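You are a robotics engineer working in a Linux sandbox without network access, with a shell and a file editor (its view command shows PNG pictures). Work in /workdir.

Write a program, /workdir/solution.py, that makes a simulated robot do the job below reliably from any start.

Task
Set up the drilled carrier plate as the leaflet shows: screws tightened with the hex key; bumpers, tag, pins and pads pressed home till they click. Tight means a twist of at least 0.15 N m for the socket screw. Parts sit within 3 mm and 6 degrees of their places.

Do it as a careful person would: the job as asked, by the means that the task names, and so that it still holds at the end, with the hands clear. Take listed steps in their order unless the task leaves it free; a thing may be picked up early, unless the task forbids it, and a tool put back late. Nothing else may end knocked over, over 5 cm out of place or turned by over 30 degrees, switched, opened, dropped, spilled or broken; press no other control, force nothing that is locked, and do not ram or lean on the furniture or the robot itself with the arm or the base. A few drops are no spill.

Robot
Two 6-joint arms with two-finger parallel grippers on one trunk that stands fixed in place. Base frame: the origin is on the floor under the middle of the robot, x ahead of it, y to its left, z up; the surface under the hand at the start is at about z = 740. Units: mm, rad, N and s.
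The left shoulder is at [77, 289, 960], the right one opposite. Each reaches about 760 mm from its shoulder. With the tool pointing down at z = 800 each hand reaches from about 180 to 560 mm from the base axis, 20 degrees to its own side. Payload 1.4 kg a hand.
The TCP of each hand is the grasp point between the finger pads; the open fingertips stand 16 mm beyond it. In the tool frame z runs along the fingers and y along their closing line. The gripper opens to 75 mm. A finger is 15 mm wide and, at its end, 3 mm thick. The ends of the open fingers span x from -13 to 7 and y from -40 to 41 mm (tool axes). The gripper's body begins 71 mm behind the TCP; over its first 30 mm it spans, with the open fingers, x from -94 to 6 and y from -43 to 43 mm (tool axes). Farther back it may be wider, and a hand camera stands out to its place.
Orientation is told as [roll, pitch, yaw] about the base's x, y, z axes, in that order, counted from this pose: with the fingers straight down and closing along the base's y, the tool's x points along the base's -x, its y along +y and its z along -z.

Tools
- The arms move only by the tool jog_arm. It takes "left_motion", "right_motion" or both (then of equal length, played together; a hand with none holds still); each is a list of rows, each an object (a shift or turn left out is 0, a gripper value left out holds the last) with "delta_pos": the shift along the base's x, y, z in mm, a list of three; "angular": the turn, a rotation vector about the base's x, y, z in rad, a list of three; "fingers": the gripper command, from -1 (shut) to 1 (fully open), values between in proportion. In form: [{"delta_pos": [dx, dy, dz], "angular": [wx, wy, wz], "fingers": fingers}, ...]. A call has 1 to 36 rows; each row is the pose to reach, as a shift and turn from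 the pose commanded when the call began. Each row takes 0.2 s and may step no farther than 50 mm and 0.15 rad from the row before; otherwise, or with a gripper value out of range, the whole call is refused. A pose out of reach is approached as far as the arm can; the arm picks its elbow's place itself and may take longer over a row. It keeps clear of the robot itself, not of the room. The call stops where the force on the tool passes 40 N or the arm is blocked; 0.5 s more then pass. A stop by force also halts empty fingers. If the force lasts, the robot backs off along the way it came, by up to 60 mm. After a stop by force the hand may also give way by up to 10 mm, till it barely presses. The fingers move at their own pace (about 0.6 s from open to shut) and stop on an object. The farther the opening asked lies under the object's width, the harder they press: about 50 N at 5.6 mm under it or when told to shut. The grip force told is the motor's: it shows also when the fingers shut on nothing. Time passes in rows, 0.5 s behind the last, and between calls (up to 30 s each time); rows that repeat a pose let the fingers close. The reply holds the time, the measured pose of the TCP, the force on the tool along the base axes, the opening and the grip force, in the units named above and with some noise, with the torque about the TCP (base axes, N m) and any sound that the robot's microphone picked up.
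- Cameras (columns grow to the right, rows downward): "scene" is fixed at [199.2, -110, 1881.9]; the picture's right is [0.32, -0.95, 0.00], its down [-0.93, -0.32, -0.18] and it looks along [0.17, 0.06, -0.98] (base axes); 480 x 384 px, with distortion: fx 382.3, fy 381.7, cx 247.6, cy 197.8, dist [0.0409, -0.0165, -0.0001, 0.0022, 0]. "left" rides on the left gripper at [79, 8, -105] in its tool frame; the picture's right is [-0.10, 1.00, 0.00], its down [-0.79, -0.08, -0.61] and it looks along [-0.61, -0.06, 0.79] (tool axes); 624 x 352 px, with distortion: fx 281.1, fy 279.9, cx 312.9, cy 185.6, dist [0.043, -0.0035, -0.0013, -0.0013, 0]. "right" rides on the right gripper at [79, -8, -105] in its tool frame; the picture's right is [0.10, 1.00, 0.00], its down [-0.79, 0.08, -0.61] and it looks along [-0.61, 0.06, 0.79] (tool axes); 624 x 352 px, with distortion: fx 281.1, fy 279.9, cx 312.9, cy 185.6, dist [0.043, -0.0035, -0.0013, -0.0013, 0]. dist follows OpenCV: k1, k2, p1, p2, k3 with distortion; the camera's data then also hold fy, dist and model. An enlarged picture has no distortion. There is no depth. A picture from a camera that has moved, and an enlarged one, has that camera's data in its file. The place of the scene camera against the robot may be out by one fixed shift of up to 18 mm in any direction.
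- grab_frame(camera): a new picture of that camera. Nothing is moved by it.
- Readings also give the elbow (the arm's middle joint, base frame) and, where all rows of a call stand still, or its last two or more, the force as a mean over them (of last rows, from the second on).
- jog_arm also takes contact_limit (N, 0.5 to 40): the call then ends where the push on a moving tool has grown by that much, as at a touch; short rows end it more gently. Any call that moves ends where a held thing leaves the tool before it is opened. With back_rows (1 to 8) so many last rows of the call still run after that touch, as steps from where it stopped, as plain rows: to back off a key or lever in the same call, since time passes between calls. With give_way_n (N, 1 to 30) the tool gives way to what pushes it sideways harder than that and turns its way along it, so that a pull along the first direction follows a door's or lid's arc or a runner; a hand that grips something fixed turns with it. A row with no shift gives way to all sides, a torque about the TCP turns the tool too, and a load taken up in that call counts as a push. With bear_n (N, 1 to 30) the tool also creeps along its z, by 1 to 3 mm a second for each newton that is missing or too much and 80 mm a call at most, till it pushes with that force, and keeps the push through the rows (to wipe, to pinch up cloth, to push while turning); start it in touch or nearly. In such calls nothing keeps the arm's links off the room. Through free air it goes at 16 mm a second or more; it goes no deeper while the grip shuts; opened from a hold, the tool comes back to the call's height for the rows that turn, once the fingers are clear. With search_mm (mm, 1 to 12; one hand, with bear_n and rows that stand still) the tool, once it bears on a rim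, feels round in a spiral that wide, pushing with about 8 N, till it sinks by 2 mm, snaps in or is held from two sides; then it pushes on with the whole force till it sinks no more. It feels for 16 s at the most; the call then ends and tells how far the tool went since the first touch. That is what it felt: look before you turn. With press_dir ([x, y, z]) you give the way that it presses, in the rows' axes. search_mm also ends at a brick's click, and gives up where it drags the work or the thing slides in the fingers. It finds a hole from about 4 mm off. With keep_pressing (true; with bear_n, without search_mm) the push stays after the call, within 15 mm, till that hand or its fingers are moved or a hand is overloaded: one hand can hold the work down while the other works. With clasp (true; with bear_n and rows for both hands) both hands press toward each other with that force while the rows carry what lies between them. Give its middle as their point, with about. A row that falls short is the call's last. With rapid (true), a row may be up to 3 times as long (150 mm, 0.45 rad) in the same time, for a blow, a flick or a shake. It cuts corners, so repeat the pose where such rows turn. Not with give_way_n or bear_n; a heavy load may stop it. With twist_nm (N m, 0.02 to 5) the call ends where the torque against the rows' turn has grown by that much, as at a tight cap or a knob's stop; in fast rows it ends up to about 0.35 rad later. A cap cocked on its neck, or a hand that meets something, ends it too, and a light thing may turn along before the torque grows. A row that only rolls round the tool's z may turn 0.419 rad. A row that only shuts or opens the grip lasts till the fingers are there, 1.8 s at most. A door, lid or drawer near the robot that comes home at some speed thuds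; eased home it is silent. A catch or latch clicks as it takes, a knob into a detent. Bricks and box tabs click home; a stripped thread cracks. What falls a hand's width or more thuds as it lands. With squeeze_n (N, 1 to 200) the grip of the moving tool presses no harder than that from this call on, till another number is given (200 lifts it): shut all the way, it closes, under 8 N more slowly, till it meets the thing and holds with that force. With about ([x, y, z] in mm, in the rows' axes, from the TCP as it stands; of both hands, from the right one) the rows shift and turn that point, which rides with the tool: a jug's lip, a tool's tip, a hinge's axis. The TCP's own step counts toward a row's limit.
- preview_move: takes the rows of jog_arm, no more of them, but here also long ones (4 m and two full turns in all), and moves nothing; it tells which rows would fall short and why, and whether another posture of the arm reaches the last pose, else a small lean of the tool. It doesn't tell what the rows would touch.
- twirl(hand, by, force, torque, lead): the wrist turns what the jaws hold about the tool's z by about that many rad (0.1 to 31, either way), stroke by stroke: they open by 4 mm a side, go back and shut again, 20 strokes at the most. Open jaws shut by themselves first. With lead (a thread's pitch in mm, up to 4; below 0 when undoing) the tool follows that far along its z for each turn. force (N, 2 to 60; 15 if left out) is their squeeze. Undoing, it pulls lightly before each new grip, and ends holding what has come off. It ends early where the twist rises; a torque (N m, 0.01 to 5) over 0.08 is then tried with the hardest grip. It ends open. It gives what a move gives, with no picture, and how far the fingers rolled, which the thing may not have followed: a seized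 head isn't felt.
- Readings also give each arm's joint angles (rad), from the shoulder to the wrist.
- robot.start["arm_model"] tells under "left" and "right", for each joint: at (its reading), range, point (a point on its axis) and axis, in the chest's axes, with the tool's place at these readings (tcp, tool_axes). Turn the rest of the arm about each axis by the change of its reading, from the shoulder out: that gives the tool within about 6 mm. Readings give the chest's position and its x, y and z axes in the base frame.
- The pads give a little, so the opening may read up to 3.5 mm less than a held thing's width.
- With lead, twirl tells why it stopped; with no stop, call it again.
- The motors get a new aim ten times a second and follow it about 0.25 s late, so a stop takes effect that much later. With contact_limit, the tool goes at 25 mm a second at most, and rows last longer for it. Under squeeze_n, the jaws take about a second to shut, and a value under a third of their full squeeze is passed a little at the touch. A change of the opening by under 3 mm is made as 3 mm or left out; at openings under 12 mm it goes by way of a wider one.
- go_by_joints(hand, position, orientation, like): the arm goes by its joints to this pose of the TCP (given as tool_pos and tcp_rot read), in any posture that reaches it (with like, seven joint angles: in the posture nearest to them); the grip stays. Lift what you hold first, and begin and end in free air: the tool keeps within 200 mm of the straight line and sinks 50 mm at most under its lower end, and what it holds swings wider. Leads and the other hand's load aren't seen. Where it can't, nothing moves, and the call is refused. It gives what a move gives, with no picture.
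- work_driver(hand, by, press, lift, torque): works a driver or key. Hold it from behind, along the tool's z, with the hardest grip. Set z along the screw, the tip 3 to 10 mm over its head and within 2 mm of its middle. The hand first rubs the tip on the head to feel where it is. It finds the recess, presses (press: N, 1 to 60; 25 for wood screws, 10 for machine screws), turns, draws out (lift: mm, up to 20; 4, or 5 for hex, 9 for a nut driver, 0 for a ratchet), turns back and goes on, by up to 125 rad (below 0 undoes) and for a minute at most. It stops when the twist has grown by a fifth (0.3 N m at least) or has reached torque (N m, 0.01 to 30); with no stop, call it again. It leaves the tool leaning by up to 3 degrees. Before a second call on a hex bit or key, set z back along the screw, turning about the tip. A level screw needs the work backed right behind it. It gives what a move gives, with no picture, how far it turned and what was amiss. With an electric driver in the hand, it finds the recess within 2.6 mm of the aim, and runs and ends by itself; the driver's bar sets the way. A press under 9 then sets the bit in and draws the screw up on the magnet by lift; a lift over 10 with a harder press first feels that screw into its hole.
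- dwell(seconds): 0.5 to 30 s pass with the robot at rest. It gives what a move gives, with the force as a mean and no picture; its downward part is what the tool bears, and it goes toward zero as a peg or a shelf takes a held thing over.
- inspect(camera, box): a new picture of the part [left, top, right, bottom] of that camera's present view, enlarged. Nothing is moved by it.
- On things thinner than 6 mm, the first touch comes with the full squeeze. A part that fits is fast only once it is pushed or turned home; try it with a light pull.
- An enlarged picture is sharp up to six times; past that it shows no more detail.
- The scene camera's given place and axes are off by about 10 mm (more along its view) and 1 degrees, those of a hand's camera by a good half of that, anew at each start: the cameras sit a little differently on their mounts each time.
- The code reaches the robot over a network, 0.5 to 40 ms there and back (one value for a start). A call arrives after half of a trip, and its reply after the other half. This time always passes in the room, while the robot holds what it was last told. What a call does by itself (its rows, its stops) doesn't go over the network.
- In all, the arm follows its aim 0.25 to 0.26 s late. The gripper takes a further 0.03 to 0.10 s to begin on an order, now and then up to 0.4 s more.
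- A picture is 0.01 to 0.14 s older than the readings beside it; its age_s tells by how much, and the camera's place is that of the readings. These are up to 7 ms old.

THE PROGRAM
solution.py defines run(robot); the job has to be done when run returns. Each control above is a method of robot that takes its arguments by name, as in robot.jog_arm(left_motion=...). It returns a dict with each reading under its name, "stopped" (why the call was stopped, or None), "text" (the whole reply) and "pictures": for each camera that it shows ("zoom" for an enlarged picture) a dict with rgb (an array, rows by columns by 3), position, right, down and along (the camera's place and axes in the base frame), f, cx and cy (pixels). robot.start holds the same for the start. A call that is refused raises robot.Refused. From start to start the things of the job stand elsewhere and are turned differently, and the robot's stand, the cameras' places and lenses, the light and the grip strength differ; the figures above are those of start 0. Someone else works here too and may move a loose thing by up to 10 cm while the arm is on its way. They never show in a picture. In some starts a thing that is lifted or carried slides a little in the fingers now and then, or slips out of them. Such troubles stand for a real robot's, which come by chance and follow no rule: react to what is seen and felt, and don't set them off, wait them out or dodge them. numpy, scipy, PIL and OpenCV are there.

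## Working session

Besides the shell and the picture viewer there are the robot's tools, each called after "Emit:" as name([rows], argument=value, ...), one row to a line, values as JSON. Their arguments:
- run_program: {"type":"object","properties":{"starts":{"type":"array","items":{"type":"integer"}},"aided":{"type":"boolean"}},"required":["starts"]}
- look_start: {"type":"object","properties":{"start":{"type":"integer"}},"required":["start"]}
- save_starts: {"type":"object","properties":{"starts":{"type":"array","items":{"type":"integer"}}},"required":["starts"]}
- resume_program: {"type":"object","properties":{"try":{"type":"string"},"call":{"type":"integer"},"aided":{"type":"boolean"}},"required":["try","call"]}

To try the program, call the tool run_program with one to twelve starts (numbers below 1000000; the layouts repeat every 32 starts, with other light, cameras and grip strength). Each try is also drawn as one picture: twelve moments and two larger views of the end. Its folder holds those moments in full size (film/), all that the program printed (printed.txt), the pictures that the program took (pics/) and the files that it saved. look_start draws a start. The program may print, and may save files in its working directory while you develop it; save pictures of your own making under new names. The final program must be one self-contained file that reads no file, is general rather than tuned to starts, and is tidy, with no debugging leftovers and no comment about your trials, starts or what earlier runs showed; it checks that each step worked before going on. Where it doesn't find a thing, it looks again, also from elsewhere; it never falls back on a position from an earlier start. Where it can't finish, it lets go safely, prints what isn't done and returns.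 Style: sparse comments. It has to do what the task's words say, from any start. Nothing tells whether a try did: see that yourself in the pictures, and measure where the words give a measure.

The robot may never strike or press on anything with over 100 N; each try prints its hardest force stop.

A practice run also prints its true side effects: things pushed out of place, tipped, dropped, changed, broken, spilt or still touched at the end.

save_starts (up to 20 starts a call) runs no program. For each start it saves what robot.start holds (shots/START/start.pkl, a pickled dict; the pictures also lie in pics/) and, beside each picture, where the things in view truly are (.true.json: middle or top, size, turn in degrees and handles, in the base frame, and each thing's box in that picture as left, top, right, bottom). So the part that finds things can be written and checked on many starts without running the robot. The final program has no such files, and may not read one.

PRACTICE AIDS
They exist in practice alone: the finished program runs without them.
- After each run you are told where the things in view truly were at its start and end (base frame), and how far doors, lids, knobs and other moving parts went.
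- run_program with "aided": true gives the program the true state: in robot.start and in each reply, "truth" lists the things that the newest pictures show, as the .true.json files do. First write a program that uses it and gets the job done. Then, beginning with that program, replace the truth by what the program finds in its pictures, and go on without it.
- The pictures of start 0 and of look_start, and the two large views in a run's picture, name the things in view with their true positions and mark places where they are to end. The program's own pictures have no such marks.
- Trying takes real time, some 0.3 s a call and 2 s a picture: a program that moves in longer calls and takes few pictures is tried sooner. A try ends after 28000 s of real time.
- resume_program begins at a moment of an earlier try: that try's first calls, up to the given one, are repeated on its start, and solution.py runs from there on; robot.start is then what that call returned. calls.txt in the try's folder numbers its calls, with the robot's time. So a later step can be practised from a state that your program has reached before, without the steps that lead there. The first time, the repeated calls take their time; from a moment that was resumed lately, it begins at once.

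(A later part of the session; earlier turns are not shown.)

View /workdir/v/a.png

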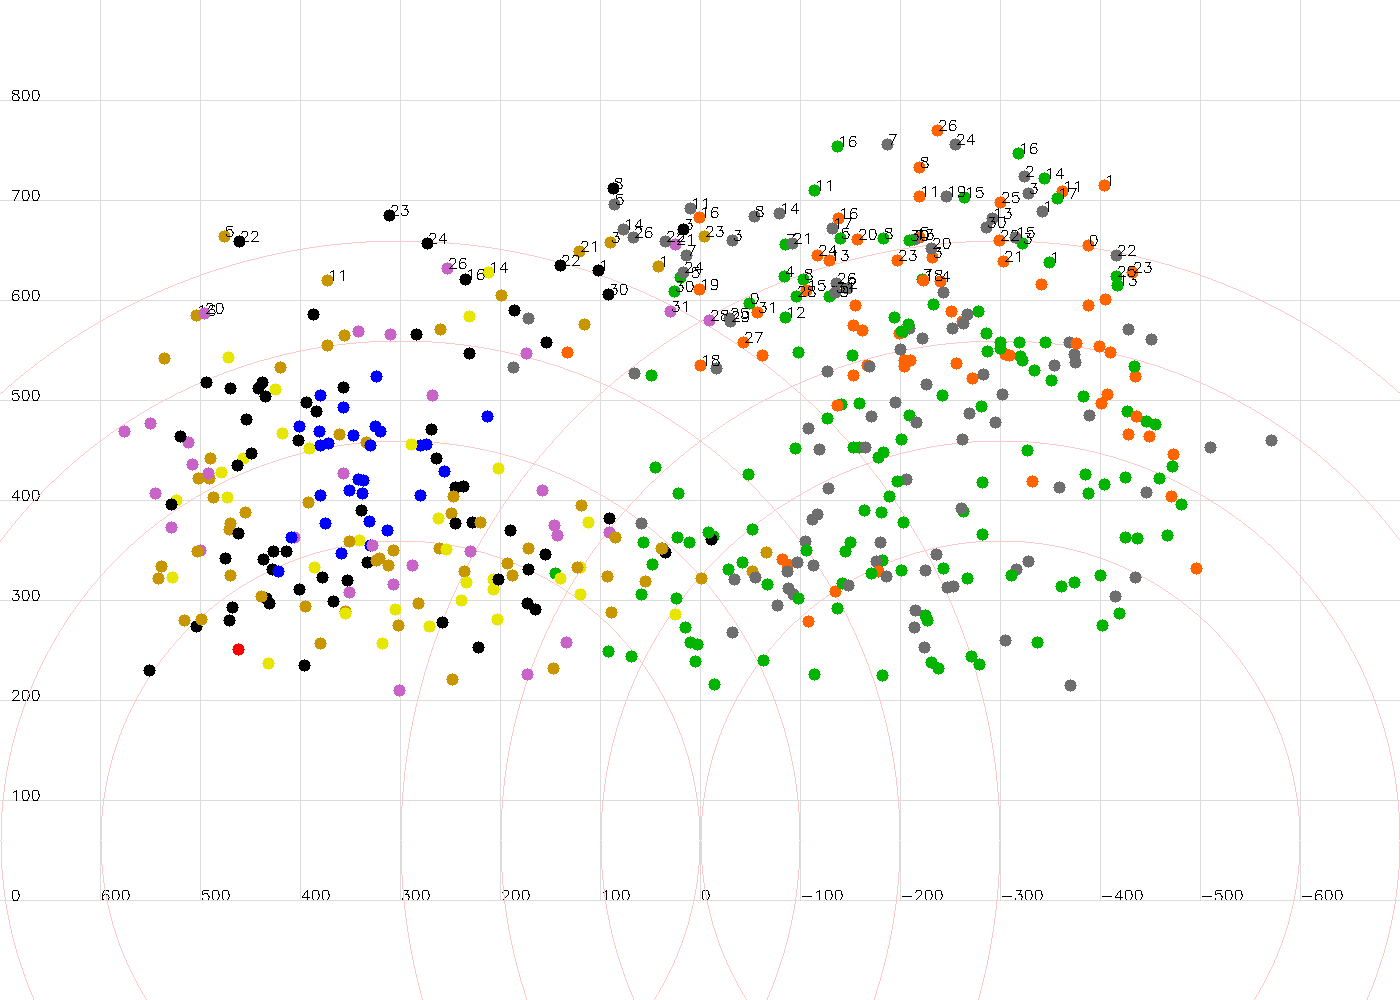

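```bash
mkdir -p /workdir/dev; cd /workdir
python3 -c "
import pickle,numpy as np,json,cv2
from scipy.spatial.transform import Rotation as Ro
np.set_printoptions(precision=2,suppress=True,linewidth=200)
def fk(m,q):
    R=np.eye(3);t=np.zeros(3);pts=[]
    for i in range(7):
        a=np.array(m['axis'][i]);p=np.array(m['point'][i])
        pts.append((R@p+t,R@a))
        if not a.any(): continue
        Ri=Ro.from_rotvec(a/np.linalg.norm(a)*(q[i]-m['at'][i])).as_matrix()
        t=R@(p-Ri@p)+t;R=R@Ri
    return R@np.array(m['tcp'])+t,R@np.array(m['tool_axes']).T,pts
for s in (0,1,5):
  d=pickle.load(open(f'shots/{s}/start.pkl','rb'))
  for h in ('left','right'):
    m=d['arm_model'][h]
    p,R,pts=fk(m,[0,0,0,np.pi/2,np.pi/2,np.pi/2,0])
    print(s,h,p,R.round(3).tolist())
    if s==0:
      for x in pts: print('   ',x[0],x[1])
# camera errors
for s in range(0,32,2):
  d=pickle.load(open(f'shots/{s}/start.pkl','rb'))
  out=[]
  for c in ('scene','left','right'):
    p=d['pictures'][c];T=json.load(open(f'shots/{s}/pics/000_{c}.true.json'))['things']
    T=[t for t in T if 'box' in t and t['box'][0]>0 and t['box'][2]<620 and t['box'][1]>0]
    if not T: continue
    R=np.array([p['right'],p['down'],p['along']]);K=np.array([[p['f'],0,p['cx']],[0,p.get('fy',p['f']),p['cy']],[0,0,1]])
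    X=np.array([t['centre'] for t in T]);uv=cv2.projectPoints((X-p['position'])@R.T,np.zeros(3),np.zeros(3),K,np.array(p.get('dist',np.zeros(5))))[0][:,0]
    b=np.array([t['box'] for t in T]);e=(b[:,:2]+b[:,2:])/2-uv
    out.append((c,len(T),e.mean(0).round(1).tolist(),e.std(0).round(1).tolist()))
  print(s,out)
"
```

```text
0 left [280.94 299.97  83.71] [[-1.0, 0.0, 0.0], [0.0, 1.0, 0.0], [-0.0, 0.0, -1.0]]
    [ 60.  300.  -40.9] [ 0.  0. -1.]
    [ 80.   299.97   0.  ] [0. 1. 0.]
    [ 80.   299.97   0.  ] [0. 0. 0.]
    [ 80.02 300.   263.98] [ 0.  1. -0.]
    [325.01 299.94 324.05] [ 0.  1. -0.]
    [364.52 299.98 249.98] [ 1. -0. -0.]
    [324.92 299.97 214.73] [-0. -0.  1.]
0 right [ 281.03 -300.05   83.77] [[-1.0, 0.0, 0.0], [0.0, 1.0, -0.0], [-0.0, -0.0, -1.0]]
    [  60.  -300.   -40.9] [0. 0. 1.]
    [  79.97 -299.98    0.  ] [0. 1. 0.]
    [  79.97 -299.98    0.  ] [0. 0. 0.]
    [  79.94 -299.96  263.96] [0. 1. 0.]
    [ 325.   -300.03  323.99] [0. 1. 0.]
    [ 364.49 -300.    250.05] [-1.  0. -0.]
    [ 324.99 -299.97  214.69] [ 0. -0. -1.]
1 left [281.01 299.96  83.67] [[-1.0, 0.0, -0.0], [0.0, 1.0, -0.0], [0.0, -0.0, -1.0]]
1 right [ 281.01 -300.     83.7 ] [[-1.0, 0.0, 0.0], [0.0, 1.0, 0.0], [-0.0, 0.0, -1.0]]
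5 left [281.   300.01  83.68] [[-1.0, 0.0, -0.0], [0.0, 1.0, -0.0], [0.0, -0.0, -1.0]]
5 right [ 281.05 -300.03   83.7 ] [[-1.0, -0.0, 0.0], [0.0, 1.0, 0.0], [-0.0, 0.0, -1.0]]
0 [('scene', 13, [6.4, 1.8], [0.6, 0.5]), ('left', 11, [7.8, -3.5], [4.4, 14.0]), ('right', 8, [14.8, -7.5], [6.3, 5.2])]
2 [('scene', 13, [-5.7, -0.1], [0.6, 0.9]), ('left', 10, [2.6, -3.3], [2.8, 5.5]), ('right', 10, [18.3, -0.2], [3.8, 6.3])]
4 [('scene', 15, [8.8, -1.1], [3.1, 0.8]), ('left', 14, [-13.0, -8.7], [5.4, 4.0]), ('right', 11, [-13.8, -13.5], [7.5, 14.0])]
6 [('scene', 16, [4.0, -2.3], [1.0, 2.6]), ('left', 4, [-10.2, -5.0], [5.9, 1.3]), ('right', 5, [-1.6, 1.7], [1.4, 1.3])]
8 [('scene', 14, [3.1, -2.6], [1.4, 1.0]), ('left', 12, [5.5, -10.6], [2.5, 5.0]), ('right', 4, [17.4, -9.6], [5.6, 4.1])]
10 [('scene', 16, [-2.3, -0.3], [0.8, 0.8]), ('left', 7, [-22.2, 4.1], [6.5, 7.1]), ('right', 8, [-14.5, 3.6], [4.6, 2.8])]
12 [('scene', 14, [-2.5, -0.2], [1.1, 1.6]), ('left', 11, [-13.1, 11.2], [5.6, 6.2]), ('right', 11, [7.7, 2.7], [4.3, 4.2])]
14 [('scene', 15, [2.6, -2.0], [1.0, 1.2]), ('left', 8, [5.7, -9.0], [3.2, 5.4]), ('right', 7, [-0.1, 11.7], [1.5, 1.2])]
16 [('scene', 15, [-10.0, -7.0], [1.4, 1.8]), ('left', 8, [-10.3, -6.7], [2.9, 3.1]), ('right', 8, [3.3, -9.8], [6.0, 6.3])]
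18 [('scene', 14, [-9.5, -1.5], [2.3, 0.9]), ('left', 7, [0.4, -3.8], [4.4, 2.8]), ('right', 9, [-7.9, -8.9], [2.8, 2.8])]
20 [('scene', 15, [-1.6, 4.0], [3.1, 1.9]), ('left', 7, [-5.8, -5.1], [2.4, 2.4]), ('right', 9, [-13.9, -6.7], [3.8, 2.1])]
22 [('scene', 14, [1.1, 1.2], [1.5, 1.2]), ('left', 6, [-16.0, 7.0], [8.1, 3.7]), ('right', 7, [-10.1, -9.2], [6.8, 3.7])]
24 [('scene', 14, [-2.2, 9.7], [1.3, 1.5]), ('left', 10, [5.1, 1.0], [4.3, 11.8]), ('right', 6, [-14.9, 8.3], [7.0, 5.1])]
26 [('scene', 16, [-2.7, -14.5], [0.9, 0.4]), ('left', 10, [16.3, 9.9], [3.5, 2.7]), ('right', 9, [3.7, 17.0], [2.5, 3.3])]
28 [('scene', 16, [7.0, 3.7], [2.1, 3.1]), ('left', 12, [-9.3, 8.0], [3.2, 4.8]), ('right', 10, [7.3, 4.0], [9.0, 5.7])]
30 [('scene', 16, [-1.3, -3.3], [0.5, 0.4]), ('left', 13, [10.4, -0.1], [4.6, 4.9]), ('right', 6, [-8.1, 13.6], [2.9, 1.4])]
```

```bash
cd /workdir; python3 -c "
import pickle,numpy as np,json,cv2
from scipy.spatial.transform import Rotation as Ro
np.set_printoptions(precision=2,suppress=True,linewidth=200)
for s in range(0,32):
  d=pickle.load(open(f'shots/{s}/start.pkl','rb'))
  o=[]
  for c in ('left','right'):
    p=d['pictures'][c];R=Ro.from_euler('xyz',d[c+'_tcp_rot']).as_matrix()@np.diag([-1,1,-1])
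    o+=[(R.T@(p['position']-d[c+'_tool_pos'])).round(1),R.T@p['along']]
  if s%4==3 or s==0: print(s,*o,p['cx'],p['cy'],p['fy'],p['dist'])
ims=[cv2.resize(cv2.imread(f'shots/{s}/pics/000_{c}.png'),None,fx=1.5,fy=1.5,interpolation=cv2.INTER_CUBIC) for s,c in ((0,'left'),(3,'right'),(23,'left'),(28,'left'))]
cv2.imwrite('v/a.png',np.vstack([np.hstack(ims[:2]),np.hstack(ims[2:])]))
"
```

```text
0 [  79.4    8.  -105.9] [-0.61 -0.06  0.79] [  80.4   -7.7 -104.9] [-0.61  0.06  0.79] 312.9 185.6 279.9 [ 0.04 -0.   -0.   -0.    0.  ]
3 [  79.6    8.  -105.5] [-0.61 -0.06  0.79] [  80.2   -7.3 -104.9] [-0.61  0.06  0.79] 312.9 185.6 279.9 [ 0.04 -0.   -0.   -0.    0.  ]
7 [  79.5    8.2 -105.8] [-0.61 -0.06  0.79] [  80.1   -7.2 -105.1] [-0.61  0.06  0.79] 312.9 185.6 279.9 [ 0.04 -0.   -0.   -0.    0.  ]
11 [  79.9    8.1 -105.7] [-0.61 -0.06  0.79] [  80.6   -7.9 -105. ] [-0.61  0.06  0.79] 312.9 185.6 279.9 [ 0.04 -0.   -0.   -0.    0.  ]
15 [  79.5    7.3 -105.6] [-0.61 -0.06  0.79] [  79.8   -9.2 -104.8] [-0.61  0.06  0.79] 312.9 185.6 279.9 [ 0.04 -0.   -0.   -0.    0.  ]
19 [  78.7    7.5 -106.3] [-0.61 -0.06  0.79] [  77.7   -8.6 -104.9] [-0.61  0.06  0.79] 312.9 185.6 279.9 [ 0.04 -0.   -0.   -0.    0.  ]
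23 [  78.5    7.4 -105.7] [-0.61 -0.06  0.79] [  81.6   -8.6 -102. ] [-0.61  0.06  0.79] 312.9 185.6 279.9 [ 0.04 -0.   -0.   -0.    0.  ]
27 [  78.6    7.5 -105.7] [-0.61 -0.06  0.79] [  78.2   -7.7 -104.8] [-0.61  0.06  0.79] 312.9 185.6 279.9 [ 0.04 -0.   -0.   -0.    0.  ]
31 [  79.5    7.5 -105.6] [-0.61 -0.06  0.79] [  77.8   -8.  -102.4] [-0.61  0.06  0.79] 312.9 185.6 279.9 [ 0.04 -0.   -0.   -0.    0.  ]
```

View /workdir/v/a.png

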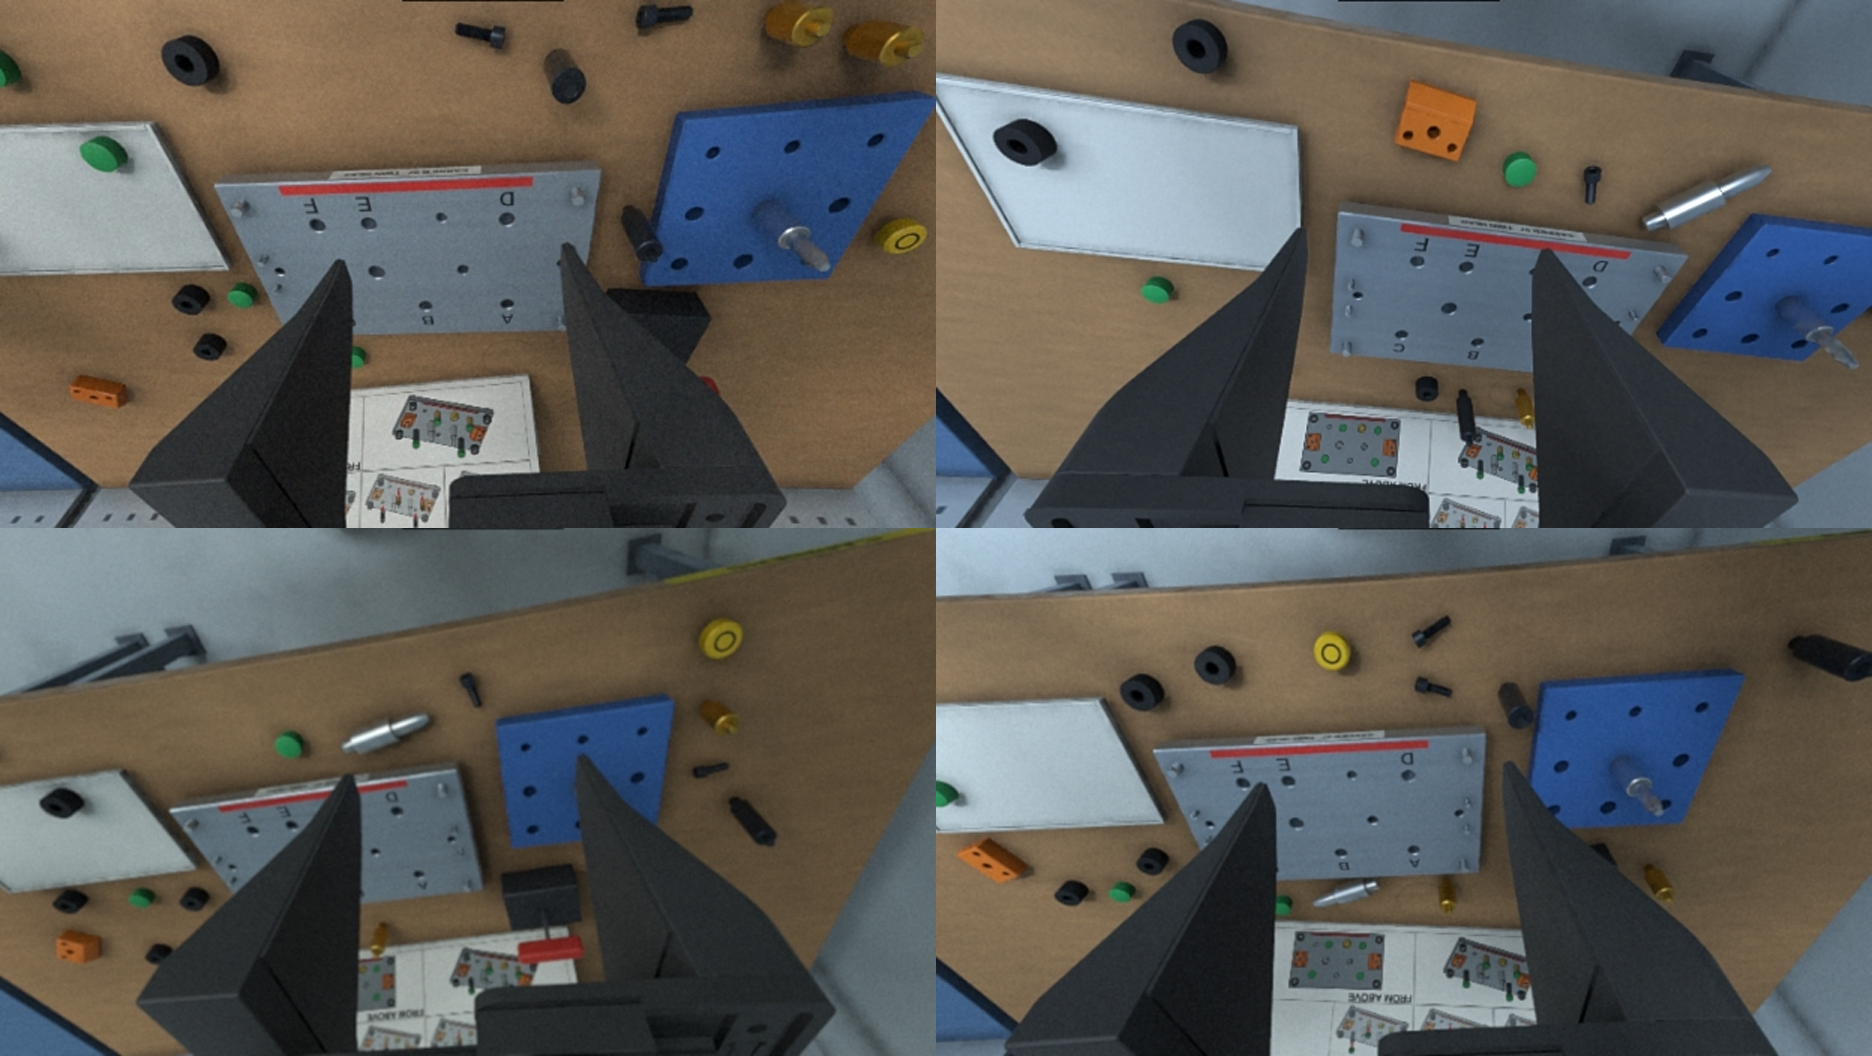

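```bash
cd /workdir; cat > dev/base.py <<'E'
import numpy as np, cv2, pickle, time, os
from scipy.spatial.transform import Rotation as Ro
np.set_printoptions(precision=2,suppress=True,linewidth=200)
DOWN=np.diag([-1.,1,-1])
def rv(v): return cv2.Rodrigues(np.asarray(v,float))[0]
def logr(R): return Ro.from_matrix(R).as_rotvec()
def Rx(a): return rv([a,0,0])
def Ry(a): return rv([0,a,0])
def Rz(a): return rv([0,0,a])
def T(R=np.eye(3),p=(0,0,0)):
    M=np.eye(4);M[:3,:3]=R;M[:3,3]=p;return M
def inv(M): return T(M[:3,:3].T,-M[:3,:3].T@M[:3,3])
def app(M,P): return np.asarray(P,float)@M[:3,:3].T+M[:3,3]
BASE={'left':np.array([60.,300,960]),'right':np.array([60.,-300,960])}
L1=264.;L2=np.hypot(245,60);A2=np.arctan2(60,245)
# canonical joints: yaw(+z), shoulder, elbow, wrist pitch, wrist side (about +x), roll (about +z at nominal)
def canon(h,q):
    s=1 if h=='left' else -1
    return np.array([-s*q[0],q[1],q[3]-np.pi/2,q[4]-np.pi/2,s*(q[5]-np.pi/2),s*q[6]])
def fk(h,c):
    M=T(Rz(c[0]),BASE[h])@T(Ry(c[1]),(20,0,0))@T(Ry(c[2]),(0,0,264))@T(Ry(c[3]),(245,0,60))@T(Rx(c[4]),(0,0,-74))@T(Rz(c[5]))@T(DOWN,(-44,0,-166.3))
    return M
def ik(h,M):
    R=M[:3,:3];W=M[:3,3]-166.3*R[:,2]-44*R[:,0]-BASE[h]
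    y=np.arctan2(W[1],W[0]);Rl=Rz(-y)@R;z=Rl[:,2]
    side=np.arcsin(np.clip(z[1],-1,1));phi=np.arctan2(z[0],-z[2])
    r=np.hypot(W[0],W[1])-20-74*np.sin(phi);zz=W[2]+74*np.cos(phi);d=np.hypot(r,zz)
    dd=min(d,L1+L2-1e-6)
    a=np.arccos(np.clip((L1**2+dd**2-L2**2)/(2*L1*dd),-1,1));b=np.arccos(np.clip((L1**2+L2**2-dd**2)/(2*L1*L2),-1,1))
    q1=np.pi/2-np.arctan2(zz,r)-a;q2=np.pi/2+A2-b
    Rr=(Ry(-phi)@Rx(side)).T@Rl@DOWN
    return np.array([y,q1,q2,-phi-q1-q2,side,np.arctan2(Rr[1,0],Rr[0,0])]),d
def pose(h,p,tilt=0,yaw=None,side=0):
    p=np.array(p,float)
    if yaw is None: yaw=np.arctan2(*(p-BASE[h])[1::-1])
    return T(Rz(yaw)@Ry(-tilt)@Rx(side)@DOWN,p)
class Bot:
    def __init__(s,robot,name='log'):
        s.r=robot;s.last=robot.start;s.log=[];s.name=name;s.t0=time.time()
    def tool(s,h,r=None):
        r=r or s.last
        return T(Ro.from_euler('xyz',r[h+'_tcp_rot']).as_matrix()@DOWN,r[h+'_tool_pos'])
    def call(s,fn,**k):
        r=getattr(s.r,fn)(**k)
        if 'left_tool_pos' in r: s.last=r
        return r
    def move(s,h,M,g=None,step=30,turn=.1,hold=0,**k):
        A=s.tool(h);d=M[:3,3]-A[:3,3];w=logr(M[:3,:3]@A[:3,:3].T)
        n=int(np.ceil(max(np.linalg.norm(d)/step,np.linalg.norm(w)/turn,1)))
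        if n>34:
            s.move(h,T(rv(w/2)@A[:3,:3],A[:3,3]+d/2),g,step,turn);return s.move(h,M,g,step,turn,hold,**k)
        rows=[dict(delta_pos=(d*i/n).tolist(),angular=(w*i/n).tolist()) for i in list(range(1,n+1))+[n]*hold]
        if g is not None:
            for r in rows: r['fingers']=g
        return s.call('jog_arm',**{h+'_motion':rows},**k)
    def pic(s,c,box=None,tag=''):
        r=s.call('grab_frame',camera=c) if box is None else s.call('inspect',camera=c,box=[int(b) for b in box])
        p=dict(r['pictures'][c if box is None else 'zoom']);p['cam']=c;p['tag']=tag;p['truth']=r.get('truth')
        p['read']={k:v for k,v in s.last.items() if k not in('pictures','text','truth','arm_model')}
        s.log.append(p);return p
    def save(s): pickle.dump(s.log,open(f'/workdir/dev/{s.name}.pkl','wb'))
E
cat > solution.py <<'E'
import sys,os; sys.path.insert(0,'/workdir/dev')
from base import *
def run(robot):
    print(os.getcwd(),os.uname())
    b=Bot(robot,'ex1');t0=time.time()
    for h in ('left','right'):
        c=canon(h,robot.start[h+'_joint angles']);print(c,ik(h,b.tool(h)),fk(h,c)[:3,3],b.tool(h)[:3,3])
    r=b.move('left',pose('left',[300,420,950]));print(r['text'],time.time()-t0)
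    for box in ([0,0,160,128],[160,0,320,128],[320,0,480,128],[0,128,160,256],[160,128,320,256],[320,128,480,256],[178,125,290,220],[175,125,240,180],[230,135,295,190],[170,165,235,215],[220,170,285,222]):
        b.pic('scene',box)
    print(time.time()-t0)
    rng=np.random.default_rng(0)
    for h,sg in (('left',1),('right',-1)):
        for i in range(14):
            while 1:
                M=pose(h,[rng.uniform(330,520),rng.uniform(-80,150),rng.uniform(850,930)],rng.uniform(-.2,.35),rng.uniform(-1.5,1.5),rng.uniform(-.2,.2))
                c,d=ik(h,M)
                cam=app(M,[79,0,-105]);ax=M[:3,:3]@[-.45,0,.89];hit=cam+ax*(765-cam[2])/ax[2]
                if d<505 and c[3]<-.1 and abs(c[5])<1.9 and np.hypot(hit[0]-470,hit[1]-40)<70: break
            r=b.move(h,M,g=-1);E=inv(M)@b.tool(h)
            print(h,i,c,'err',b.tool(h)[:3,3]-M[:3,3],np.degrees(logr(E[:3,:3])),r[h+'_wrist_force'],r['t'],round(time.time()-t0,1))
            p=b.pic(h);print('   ',round(time.time()-t0,1),len(p['truth'] or []))
        b.move(h,pose(h,[300,420*sg,950]))
    # gripper views
    b.move('left',pose('left',[350,120,900],0,0),g=1)
    b.move('right',pose('right',[330,-130,1000],.5,1.3),g=-1)
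    b.pic('right',tag='grip')
    b.move('right',pose('right',[350,-60,950],.75,1.5),g=-1)
    b.pic('right',tag='grip');b.pic('left',tag='grip')
    b.move('left',pose('left',[350,120,900],0,-1.5),g=0)
    b.pic('right',tag='grip');b.pic('left',tag='grip')
    b.move('left',pose('left',[350,120,900],0,0),g=-1)
    b.pic('right',tag='grip');b.pic('left',tag='grip');b.pic('left',[212,100,412,212],tag='grip')
    for p,t in (([600,300,760],.5),([700,300,760],.8),([770,300,760],1.05)):
        M=pose('left',p,t);A=b.tool('left')
        print(ik('left',M),robot.preview_move(left_motion=[dict(delta_pos=(M[:3,3]-A[:3,3]).tolist(),angular=logr(M[:3,:3]@A[:3,:3].T).tolist())])['text'])
    b.save()
E
```

```text
(no output)
```

Emit:
run_program(starts=[0], aided=true)

```text
start 0: the program ran to its end; ended at 101 s after 86 calls; force stops 0; side effects: none; picture: runs/004_start0/film.png
truly, at the start (base frame, mm): tall rest post middle [414.0, 237.0, 776.0], turned -124.0 degrees; tall rest post middle [291.0, 165.0, 776.0], turned 169.0 degrees; short rest post middle [289.0, 355.0, 766.0], turned 116.0 degrees; short rest post middle [275.0, 302.0, 766.0], turned -35.0 degrees; end guide middle [464.0, -449.0, 749.0], turned -19.0 degrees; end guide middle [655.0, -388.0, 749.0], turned 153.0 degrees; rest pad middle [597.0, -49.0, 747.0], turned 4.0 degrees; rest pad middle [496.0, -141.0, 747.0], turned 92.0 degrees; rest pad middle [340.0, -182.0, 755.0], turned 68.0 degrees; rest pad middle [280.0, -227.0, 747.0], turned -113.0 degrees; thin locating pin middle [407.0, 338.0, 792.0], turned -89.0 degrees; thick locating pin middle [350.0, 500.0, 752.0], turned 113.0 degrees; round data tag middle [442.0, 457.0, 751.0], turned 156.0 degrees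; corner bumper middle [413.0, -359.0, 757.0], turned 11.0 degrees; corner bumper middle [498.0, -195.0, 749.0], turned 140.0 degrees; corner bumper middle [572.0, -209.0, 749.0], turned -111.0 degrees
truly, at the end (base frame, mm): tall rest post middle [414.0, 237.0, 776.0], turned -124.0 degrees; tall rest post middle [291.0, 165.0, 776.0], turned 169.0 degrees; short rest post middle [289.0, 355.0, 766.0], turned 116.0 degrees; short rest post middle [275.0, 302.0, 766.0], turned -35.0 degrees; end guide middle [464.0, -449.0, 749.0], turned -19.0 degrees; end guide middle [655.0, -388.0, 749.0], turned 153.0 degrees; rest pad middle [597.0, -49.0, 747.0], turned 4.0 degrees; rest pad middle [496.0, -141.0, 747.0], turned 92.0 degrees; rest pad middle [340.0, -182.0, 755.0], turned 68.0 degrees; thin locating pin middle [407.0, 338.0, 792.0], turned -89.0 degrees; thick locating pin middle [350.0, 500.0, 752.0], turned 113.0 degrees; round data tag middle [442.0, 457.0, 751.0], turned 156.0 degrees; corner bumper middle [413.0, -359.0, 757.0], turned 11.0 degrees; corner bumper middle [498.0, -195.0, 749.0], turned 140.0 degrees; corner bumper middle [572.0, -209.0, 749.0], turned -111.0 degrees; corner bumper middle [279.0, -86.0, 749.0], turned 45.0 degrees
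78 -0.48 -0.24  0.04  0.97] err [ 0.02 -0.59 -3.13] [0.59 0.25 0.03] [2.4, -1.9, 0.4] 44.9 45.6
    46.4 16
left 12 [-0.66  0.83 -0.67 -0.33  0.16 -0.09] err [-0.64  2.31 -1.62] [-0.34  0.72 -0.52] [5.0, -4.0, 0.7] 47.8 48.8
    49.4 16
left 13 [-0.54  0.87 -0.61 -0.16  0.04 -0.07] err [ 2.56 -2.72  4.72] [-0.45 -1.51  0.34] [2.8, -1.0, 0.7] 49.1 50.3
    50.9 16
right 0 [ 0.77  0.87 -0.66 -0.19 -0.1   0.32] err [ 0.36 -0.52  3.14] [-0.29 -0.28  0.3 ] [-4.1, -5.4, -0.8] 55.8 55.5
    56.1 16
right 1 [ 0.67  1.01 -0.79 -0.13 -0.   -1.51] err [-10.18 -35.04  22.08] [  1.9   -5.61 -69.03] [-3.2, -2.9, -0.4] 58.1 58.1
    58.9 16
right 2 [ 0.93  0.83 -0.64 -0.28 -0.26 -0.67] err [-0.4  -1.74 -4.87] [-0.4   1.06  0.28] [0.4, 2.8, 0.6] 59.2 59.8
    60.4 16
right 3 [ 0.81  0.87 -0.63 -0.32 -0.12  0.16] err [-0.28  1.56  3.06] [ 0.14 -0.56  0.21] [-3.5, -3.4, -1.9] 61.4 62.1
    62.7 16
right 4 [ 0.74  0.83 -0.5  -0.37  0.01  0.65] err [ 1.43  0.08 -2.05] [0.43 0.28 0.04] [2.4, 2.3, -0.1] 62.9 63.9
    64.6 16
right 5 [ 0.77  0.5  -0.01 -0.72 -0.17 -0.32] err [-0.36 -1.   -1.48] [-0.64  0.24 -0.21] [2.4, 2.1, 0.3] 65.4 66.6
    67.4 16
right 6 [ 0.72  0.56 -0.18 -0.59  0.07 -0.17] err [-0.36  0.42  2.25] [ 0.12 -0.63  0.23] [-2.8, -1.7, -0.4] 66.6 68.3
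    68.9 16
right 7 [ 0.71  0.8  -0.43 -0.64 -0.11 -0.88] err [-0.68  1.55  2.51] [-0.42  0.24 -0.53] [2.9, 2.8, 0.0] 68.8 70.7
    71.3 16
right 8 [ 0.83  0.68 -0.27 -0.58 -0.19 -0.9 ] err [ 0.54 -0.85 -5.82] [0.28 0.26 0.21] [4.1, 4.6, -0.2] 69.9 72.2
    72.8 16
right 9 [ 0.53  0.88 -0.64 -0.25  0.19 -1.54] err [-0.8  -0.49  5.73] [ 0.03 -0.73 -0.52] [-7.7, -3.1, -1.4] 72.7 75.0
    75.8 16
right 10 [ 0.67  0.92 -0.78 -0.15  0.06 -0.58] err [ 0.47 -0.65 -4.42] [0.23 0.87 1.02] [-5.3, -4.8, -0.2] 75.4 78.0
    78.6 16
right 11 [ 0.56  0.93 -0.75 -0.41  0.14  0.04] err [-1.12  0.13  1.13] [ 0.16 -0.05 -0.29] [-6.0, -3.7, -1.6] 77.2 80.1
    80.7 16
right 12 [ 0.83  0.76 -0.31 -0.77 -0.14 -0.35] err [ 2.47 -1.95 -3.65] [-0.3   0.11 -0.3 ] [1.4, 1.1, 0.4] 78.6 81.8
    82.6 16
right 13 [ 0.66  1.04 -0.85 -0.2   0.13 -1.  ] err [-0.11  2.84  6.84] [-0.06 -0.99 -0.13] [-0.5, 1.0, -0.6] 81.2 84.0
    84.6 16
(array([ 0.  ,  0.98, -0.26, -1.22,  0.  ,  0.  ]), np.float64(444.55927332596855)) every row is in reach
(array([ 0.  ,  1.2 , -0.56, -1.44,  0.  ,  0.  ]), np.float64(478.2755093481032)) every row is in reach
(array([ 0.  ,  1.45, -0.92, -1.59,  0.  ,  0.  ]), np.float64(505.2224664462615)) every row is in reach
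```

```bash
cd /workdir; d=$(ls -d runs/* | tail -1); cat $d/printed.txt; ls dev $d
```

```text
/workdir/runs/004_start0 posix.uname_result(sysname='Linux', nodename='vm', release='7.3.0-fc-v793', version='#1 SMP PREEMPT_DYNAMIC Tue Jan  1 00:00:00 UTC 1980', machine='x86_64')
[-0.56  0.31 -0.06 -0.23 -0.    0.56] (array([-0.56,  0.31, -0.05, -0.24, -0.  ,  0.56]), np.float64(414.6786063961858)) [310.02 114.23 968.19] [309.9 114.2 968. ]
[-0.57  0.09  0.22 -0.31 -0.01  0.57] (array([-0.57,  0.09,  0.22, -0.31, -0.01,  0.57]), np.float64(369.5732419112421)) [ 264.8  -462.06  966.24] [ 265. -462.  966.]
t: 2.8
left_tool_pos: [297.7, 418.4, 949.7]
left_tcp_rot: [0.002, 0.005, 0.464]
left_wrist_force: [-3.0, -1.8, -1.8]
left_torque: [-0.05, -0.04, -0.01]
left_grip_width: 74.9
left_finger_force: 0.1
left_joint angles: [-0.461, 0.155, 0.0, 1.778, 1.213, 1.573, 0.002]
left_elbow: [115.0, 326.9, 1220.8]
right_tool_pos: [265.0, -462.0, 966.0]
right_tcp_rot: [-0.012, 0.0, -0.002]
right_wrist_force: [0.2, 0.8, -0.4]
right_torque: [0.03, 0.0, 0.02]
right_grip_width: 74.9
right_finger_force: 0.0
right_joint angles: [-0.572, 0.091, 0.0, 1.787, 1.258, 1.581, -0.569]
right_elbow: [96.9, -324.1, 1223.0]
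left joints allow a turn about the tool's z of: [2.094, -2.094]
chest position: [0.1, -0.0, 960.1]
chest axes: [[1.0, 0.0, 0.0], [0.0, 1.0, 0.0], [0.0, 0.0, 1.0]] 2.211843490600586
6.661916494369507
left 0 [-0.59  0.91 -0.61 -0.51  0.06  0.66] err [-0.1   2.05  0.99] [ 0.29  0.1  -0.  ] [-4.6, 3.7, -1.1] 6.5 9.6
    10.4 16
left 1 [-0.56  0.4   0.06 -0.77 -0.1  -0.56] err [ 4.42 -1.93 -3.19] [-0.04 -0.07 -0.07] [1.4, -1.0, 0.5] 9.7 12.3
    13.0 16
left 2 [-0.41  0.76 -0.52 -0.39 -0.18  1.47] err [-1.61  1.97  2.57] [ 0.04 -0.43  0.42] [-3.6, 1.1, -1.3] 14.6 16.3
    17.1 16
left 3 [-0.49  0.52 -0.08 -0.55 -0.04 -0.43] err [-0.16 -0.86 -2.01] [ 0.    0.36 -0.66] [2.8, -0.9, -0.4] 19.2 20.3
    20.9 16
left 4 [-0.65  0.74 -0.3  -0.43  0.34  1.22] err [-0.11  1.25  3.88] [ 0.25 -0.01  0.34] [-0.9, 1.2, -0.6] 22.7 23.8
    24.6 16
left 5 [-0.6   0.94 -0.68 -0.4  -0.03 -0.86] err [ 0.04 -1.47  1.  ] [-0.96  0.04  0.03] [2.1, -0.8, 1.3] 27.5 28.6
    29.3 16
left 6 [-0.55  0.62 -0.03 -0.75 -0.05  1.89] err [-0.47  1.35 -4.25] [ 0.22 -0.34  0.17] [4.5, -2.8, 0.2] 33.8 33.7
    34.5 16
left 7 [-0.48  0.8  -0.4  -0.53  0.08  0.22] err [ 0.64 -1.41  2.31] [ 0.56  0.17 -0.34] [4.0, -3.1, 0.8] 37.9 37.3
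    38.0 16
left 8 [-0.5   0.95 -0.86 -0.2  -0.05  0.38] err [1.64 2.04 0.87] [-0.3  -0.28  0.11] [-4.1, 2.4, -0.5] 39.0 38.9
    39.7 16
left 9 [-0.44  0.76 -0.43 -0.35 -0.15 -0.29] err [-1.63 -1.47 -4.52] [-0.09  0.73 -0.05] [2.1, -1.1, 0.2] 41.0 41.2
    41.9 16
left 10 [-0.36  0.84 -0.45 -0.31 -0.19  0.51] err [0.37 0.13 4.23] [ 0.01 -0.76  0.27] [-0.4, 0.3, -0.1] 43.5 43.9
    44.6 16
left 11 [-0.56  0.78 -0.48 -0.24  0.04  0.97] err [ 0.02 -0.59 -3.13] [0.59 0.25 0.03] [2.4, -1.9, 0.4] 44.9 45.6
    46.4 16
left 12 [-0.66  0.83 -0.67 -0.33  0.16 -0.09] err [-0.64  2.31 -1.62] [-0.34  0.72 -0.52] [5.0, -4.0, 0.7] 47.8 48.8
    49.4 16
left 13 [-0.54  0.87 -0.61 -0.16  0.04 -0.07] err [ 2.56 -2.72  4.72] [-0.45 -1.51  0.34] [2.8, -1.0, 0.7] 49.1 50.3
    50.9 16
right 0 [ 0.77  0.87 -0.66 -0.19 -0.1   0.32] err [ 0.36 -0.52  3.14] [-0.29 -0.28  0.3 ] [-4.1, -5.4, -0.8] 55.8 55.5
    56.1 16
right 1 [ 0.67  1.01 -0.79 -0.13 -0.   -1.51] err [-10.18 -35.04  22.08] [  1.9   -5.61 -69.03] [-3.2, -2.9, -0.4] 58.1 58.1
    58.9 16
right 2 [ 0.93  0.83 -0.64 -0.28 -0.26 -0.67] err [-0.4  -1.74 -4.87] [-0.4   1.06  0.28] [0.4, 2.8, 0.6] 59.2 59.8
    60.4 16
right 3 [ 0.81  0.87 -0.63 -0.32 -0.12  0.16] err [-0.28  1.56  3.06] [ 0.14 -0.56  0.21] [-3.5, -3.4, -1.9] 61.4 62.1
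    62.7 16
right 4 [ 0.74  0.83 -0.5  -0.37  0.01  0.65] err [ 1.43  0.08 -2.05] [0.43 0.28 0.04] [2.4, 2.3, -0.1] 62.9 63.9
    64.6 16
right 5 [ 0.77  0.5  -0.01 -0.72 -0.17 -0.32] err [-0.36 -1.   -1.48] [-0.64  0.24 -0.21] [2.4, 2.1, 0.3] 65.4 66.6
    67.4 16
right 6 [ 0.72  0.56 -0.18 -0.59  0.07 -0.17] err [-0.36  0.42  2.25] [ 0.12 -0.63  0.23] [-2.8, -1.7, -0.4] 66.6 68.3
    68.9 16
right 7 [ 0.71  0.8  -0.43 -0.64 -0.11 -0.88] err [-0.68  1.55  2.51] [-0.42  0.24 -0.53] [2.9, 2.8, 0.0] 68.8 70.7
    71.3 16
right 8 [ 0.83  0.68 -0.27 -0.58 -0.19 -0.9 ] err [ 0.54 -0.85 -5.82] [0.28 0.26 0.21] [4.1, 4.6, -0.2] 69.9 72.2
    72.8 16
right 9 [ 0.53  0.88 -0.64 -0.25  0.19 -1.54] err [-0.8  -0.49  5.73] [ 0.03 -0.73 -0.52] [-7.7, -3.1, -1.4] 72.7 75.0
    75.8 16
right 10 [ 0.67  0.92 -0.78 -0.15  0.06 -0.58] err [ 0.47 -0.65 -4.42] [0.23 0.87 1.02] [-5.3, -4.8, -0.2] 75.4 78.0
    78.6 16
right 11 [ 0.56  0.93 -0.75 -0.41  0.14  0.04] err [-1.12  0.13  1.13] [ 0.16 -0.05 -0.29] [-6.0, -3.7, -1.6] 77.2 80.1
    80.7 16
right 12 [ 0.83  0.76 -0.31 -0.77 -0.14 -0.35] err [ 2.47 -1.95 -3.65] [-0.3   0.11 -0.3 ] [1.4, 1.1, 0.4] 78.6 81.8
    82.6 16
right 13 [ 0.66  1.04 -0.85 -0.2   0.13 -1.  ] err [-0.11  2.84  6.84] [-0.06 -0.99 -0.13] [-0.5, 1.0, -0.6] 81.2 84.0
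    84.6 16
(array([ 0.  ,  0.98, -0.26, -1.22,  0.  ,  0.  ]), np.float64(444.55927332596855)) every row is in reach
(array([ 0.  ,  1.2 , -0.56, -1.44,  0.  ,  0.  ]), np.float64(478.2755093481032)) every row is in reach
(array([ 0.  ,  1.45, -0.92, -1.59,  0.  ,  0.  ]), np.float64(505.2224664462615)) every row is in reach
dev:
__pycache__
base.py
ex1.pkl

runs/004_start0:
calls.txt
film
film.png
pics
printed.txt
solution.py
```

```bash
cd /workdir; cat > dev/vw.py <<'E'
import cv2,numpy as np,pickle
def load(n): return pickle.load(open(f'/workdir/dev/{n}.pkl','rb'))
def sheet(ims,cols=2,scale=1.,out='/workdir/v/a.png',gain=1.):
    ims=[i['rgb'] if isinstance(i,dict) else i for i in ims]
    ims=[cv2.resize(np.ascontiguousarray(i),None,fx=scale,fy=scale,interpolation=cv2.INTER_CUBIC if scale>1 else cv2.INTER_AREA) for i in ims]
    H=max(i.shape[0] for i in ims);W=max(i.shape[1] for i in ims);rows=-(-len(ims)//cols)
    S=np.zeros((rows*H,cols*W,3),np.uint8)
    for k,i in enumerate(ims):
        if i.ndim==2: i=np.dstack([i]*3)
        S[k//cols*H:k//cols*H+i.shape[0],k%cols*W:k%cols*W+i.shape[1]]=i
    if gain!=1: S=(255*(S/255.)**(1/gain)).astype(np.uint8)
    cv2.imwrite(out,S[...,::-1])
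E
cd dev; python3 -c "
from vw import *
L=load('ex1');sheet([p for p in L if p['tag']=='grip'],3,1.,gain=1.5)
"
```

```text
(no output)
```

View /workdir/v/a.png

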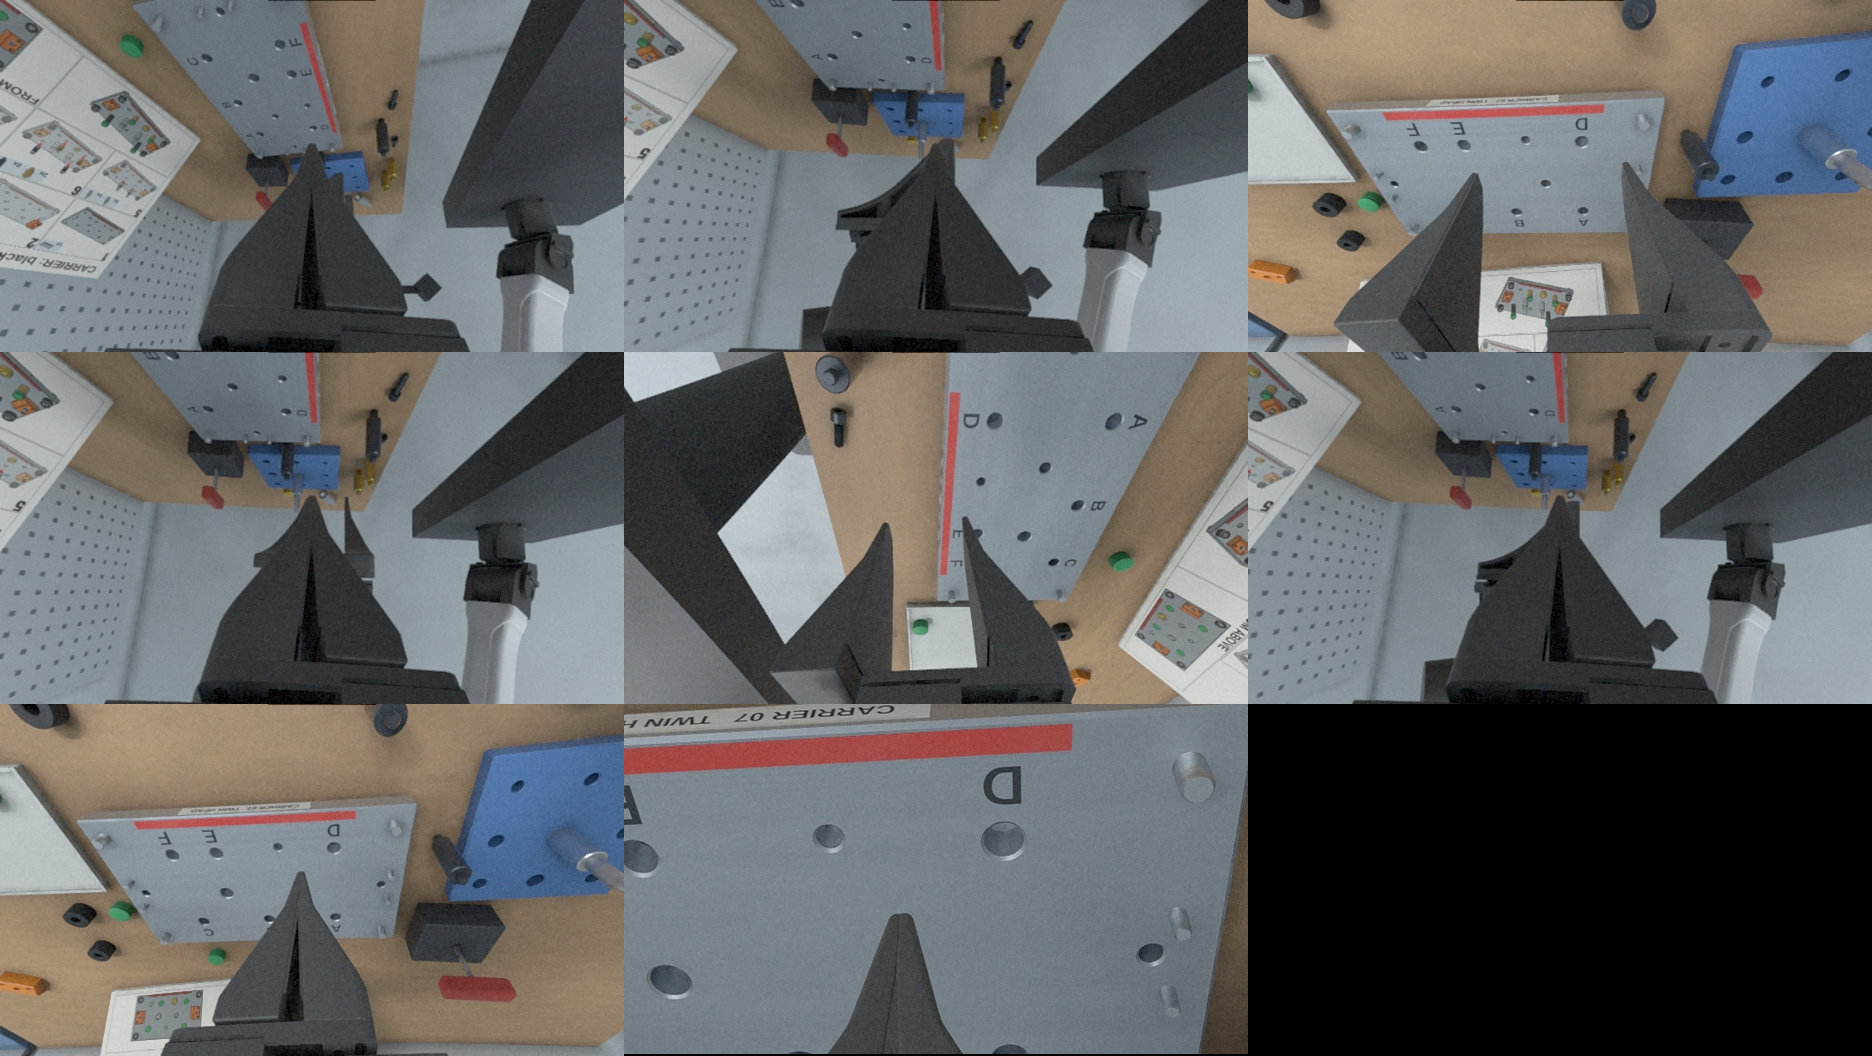

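```bash
cd /workdir; cat >> dev/base.py <<'E'
def proj(p,X):
    R=np.array([p['right'],p['down'],p['along']]);K=np.array([[p['f'],0,p['cx']],[0,p.get('fy',p['f']),p['cy']],[0,0,1]])
    X=np.atleast_2d(np.asarray(X,float))
    return cv2.projectPoints((X-p['position'])@R.T,np.zeros(3),np.zeros(3),K,np.array(p.get('dist',np.zeros(5))))[0][:,0]
E
cat > solution.py <<'E'
import sys,os; sys.path.insert(0,'/workdir/dev')
from base import *
def run(robot):
    n=os.getcwd().split('start')[-1]
    b=Bot(robot,'ex2_'+n);t0=time.time();print(time.ctime())
    sc=robot.start['pictures']['scene']
    b.move('right',pose('right',[260,-480,980]))
    b.move('left',pose('left',[330,250,1000],0,0),g=1)
    def shot(tag):
        for X,w in ((app(b.tool('left'),[0,0,-90]),230),(app(b.tool('left'),[0,0,-25]),80)):
            u=proj(sc,X)[0];k=w*sc['f']/np.linalg.norm(X-sc['position'])
            b.pic('scene',[max(u[0]-k,0),max(u[1]-k*.8,0),min(u[0]+k,480),min(u[1]+k*.8,384)],tag=tag)
    if n=='0':
      for roll,g in ((0,1),(0,-1),(1.57,1),(1.57,-1)):
        b.move('left',T(Rz(-.5)@Ry(-1.4)@Rz(roll)@DOWN,[480,20,1130]),g=g,hold=3);shot('g')
      b.move('left',pose('left',[330,250,1000],0,0),g=1)
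    seen=set()
    for t in robot.start['truth']:
        if t['name'] in seen: continue
        p=np.array(t['centre']);h='left' if p[1]>0 else 'right'
        if np.linalg.norm((p-BASE[h])[:2])>470: continue
        seen.add(t['name'])
        b.move(h,pose(h,b.tool(h)[:3,3]*[1,1,0]+[0,0,920]))
        for tilt,back in ((-.3,-10),(.45,40)):
            M=pose(h,p*[1,1,0]+[0,0,880],tilt);M[:3,3]+=M[:3,0]*[1,1,0]*back
            b.move(h,M,g=1);q=b.pic(h,tag=t['name'])
            bx=[x for x in q['truth'] if x['centre']==t['centre'] and 'box' in x]
            if not bx: continue
            x=np.array(bx[0]['box']);c=(x[:2]+x[2:])/2;k=max(52,(x[3]-x[1])*1.1,(x[2]-x[0])*.7)
            try: b.pic(h,[max(c[0]-k,0),max(c[1]-k*.56,0),min(c[0]+k,624),min(c[1]+k*.56,352)],tag=t['name']+' z')
            except robot.Refused as e: pass
    b.save();print(time.ctime(),b.last['t'])
E
```

```text
(no output)
```

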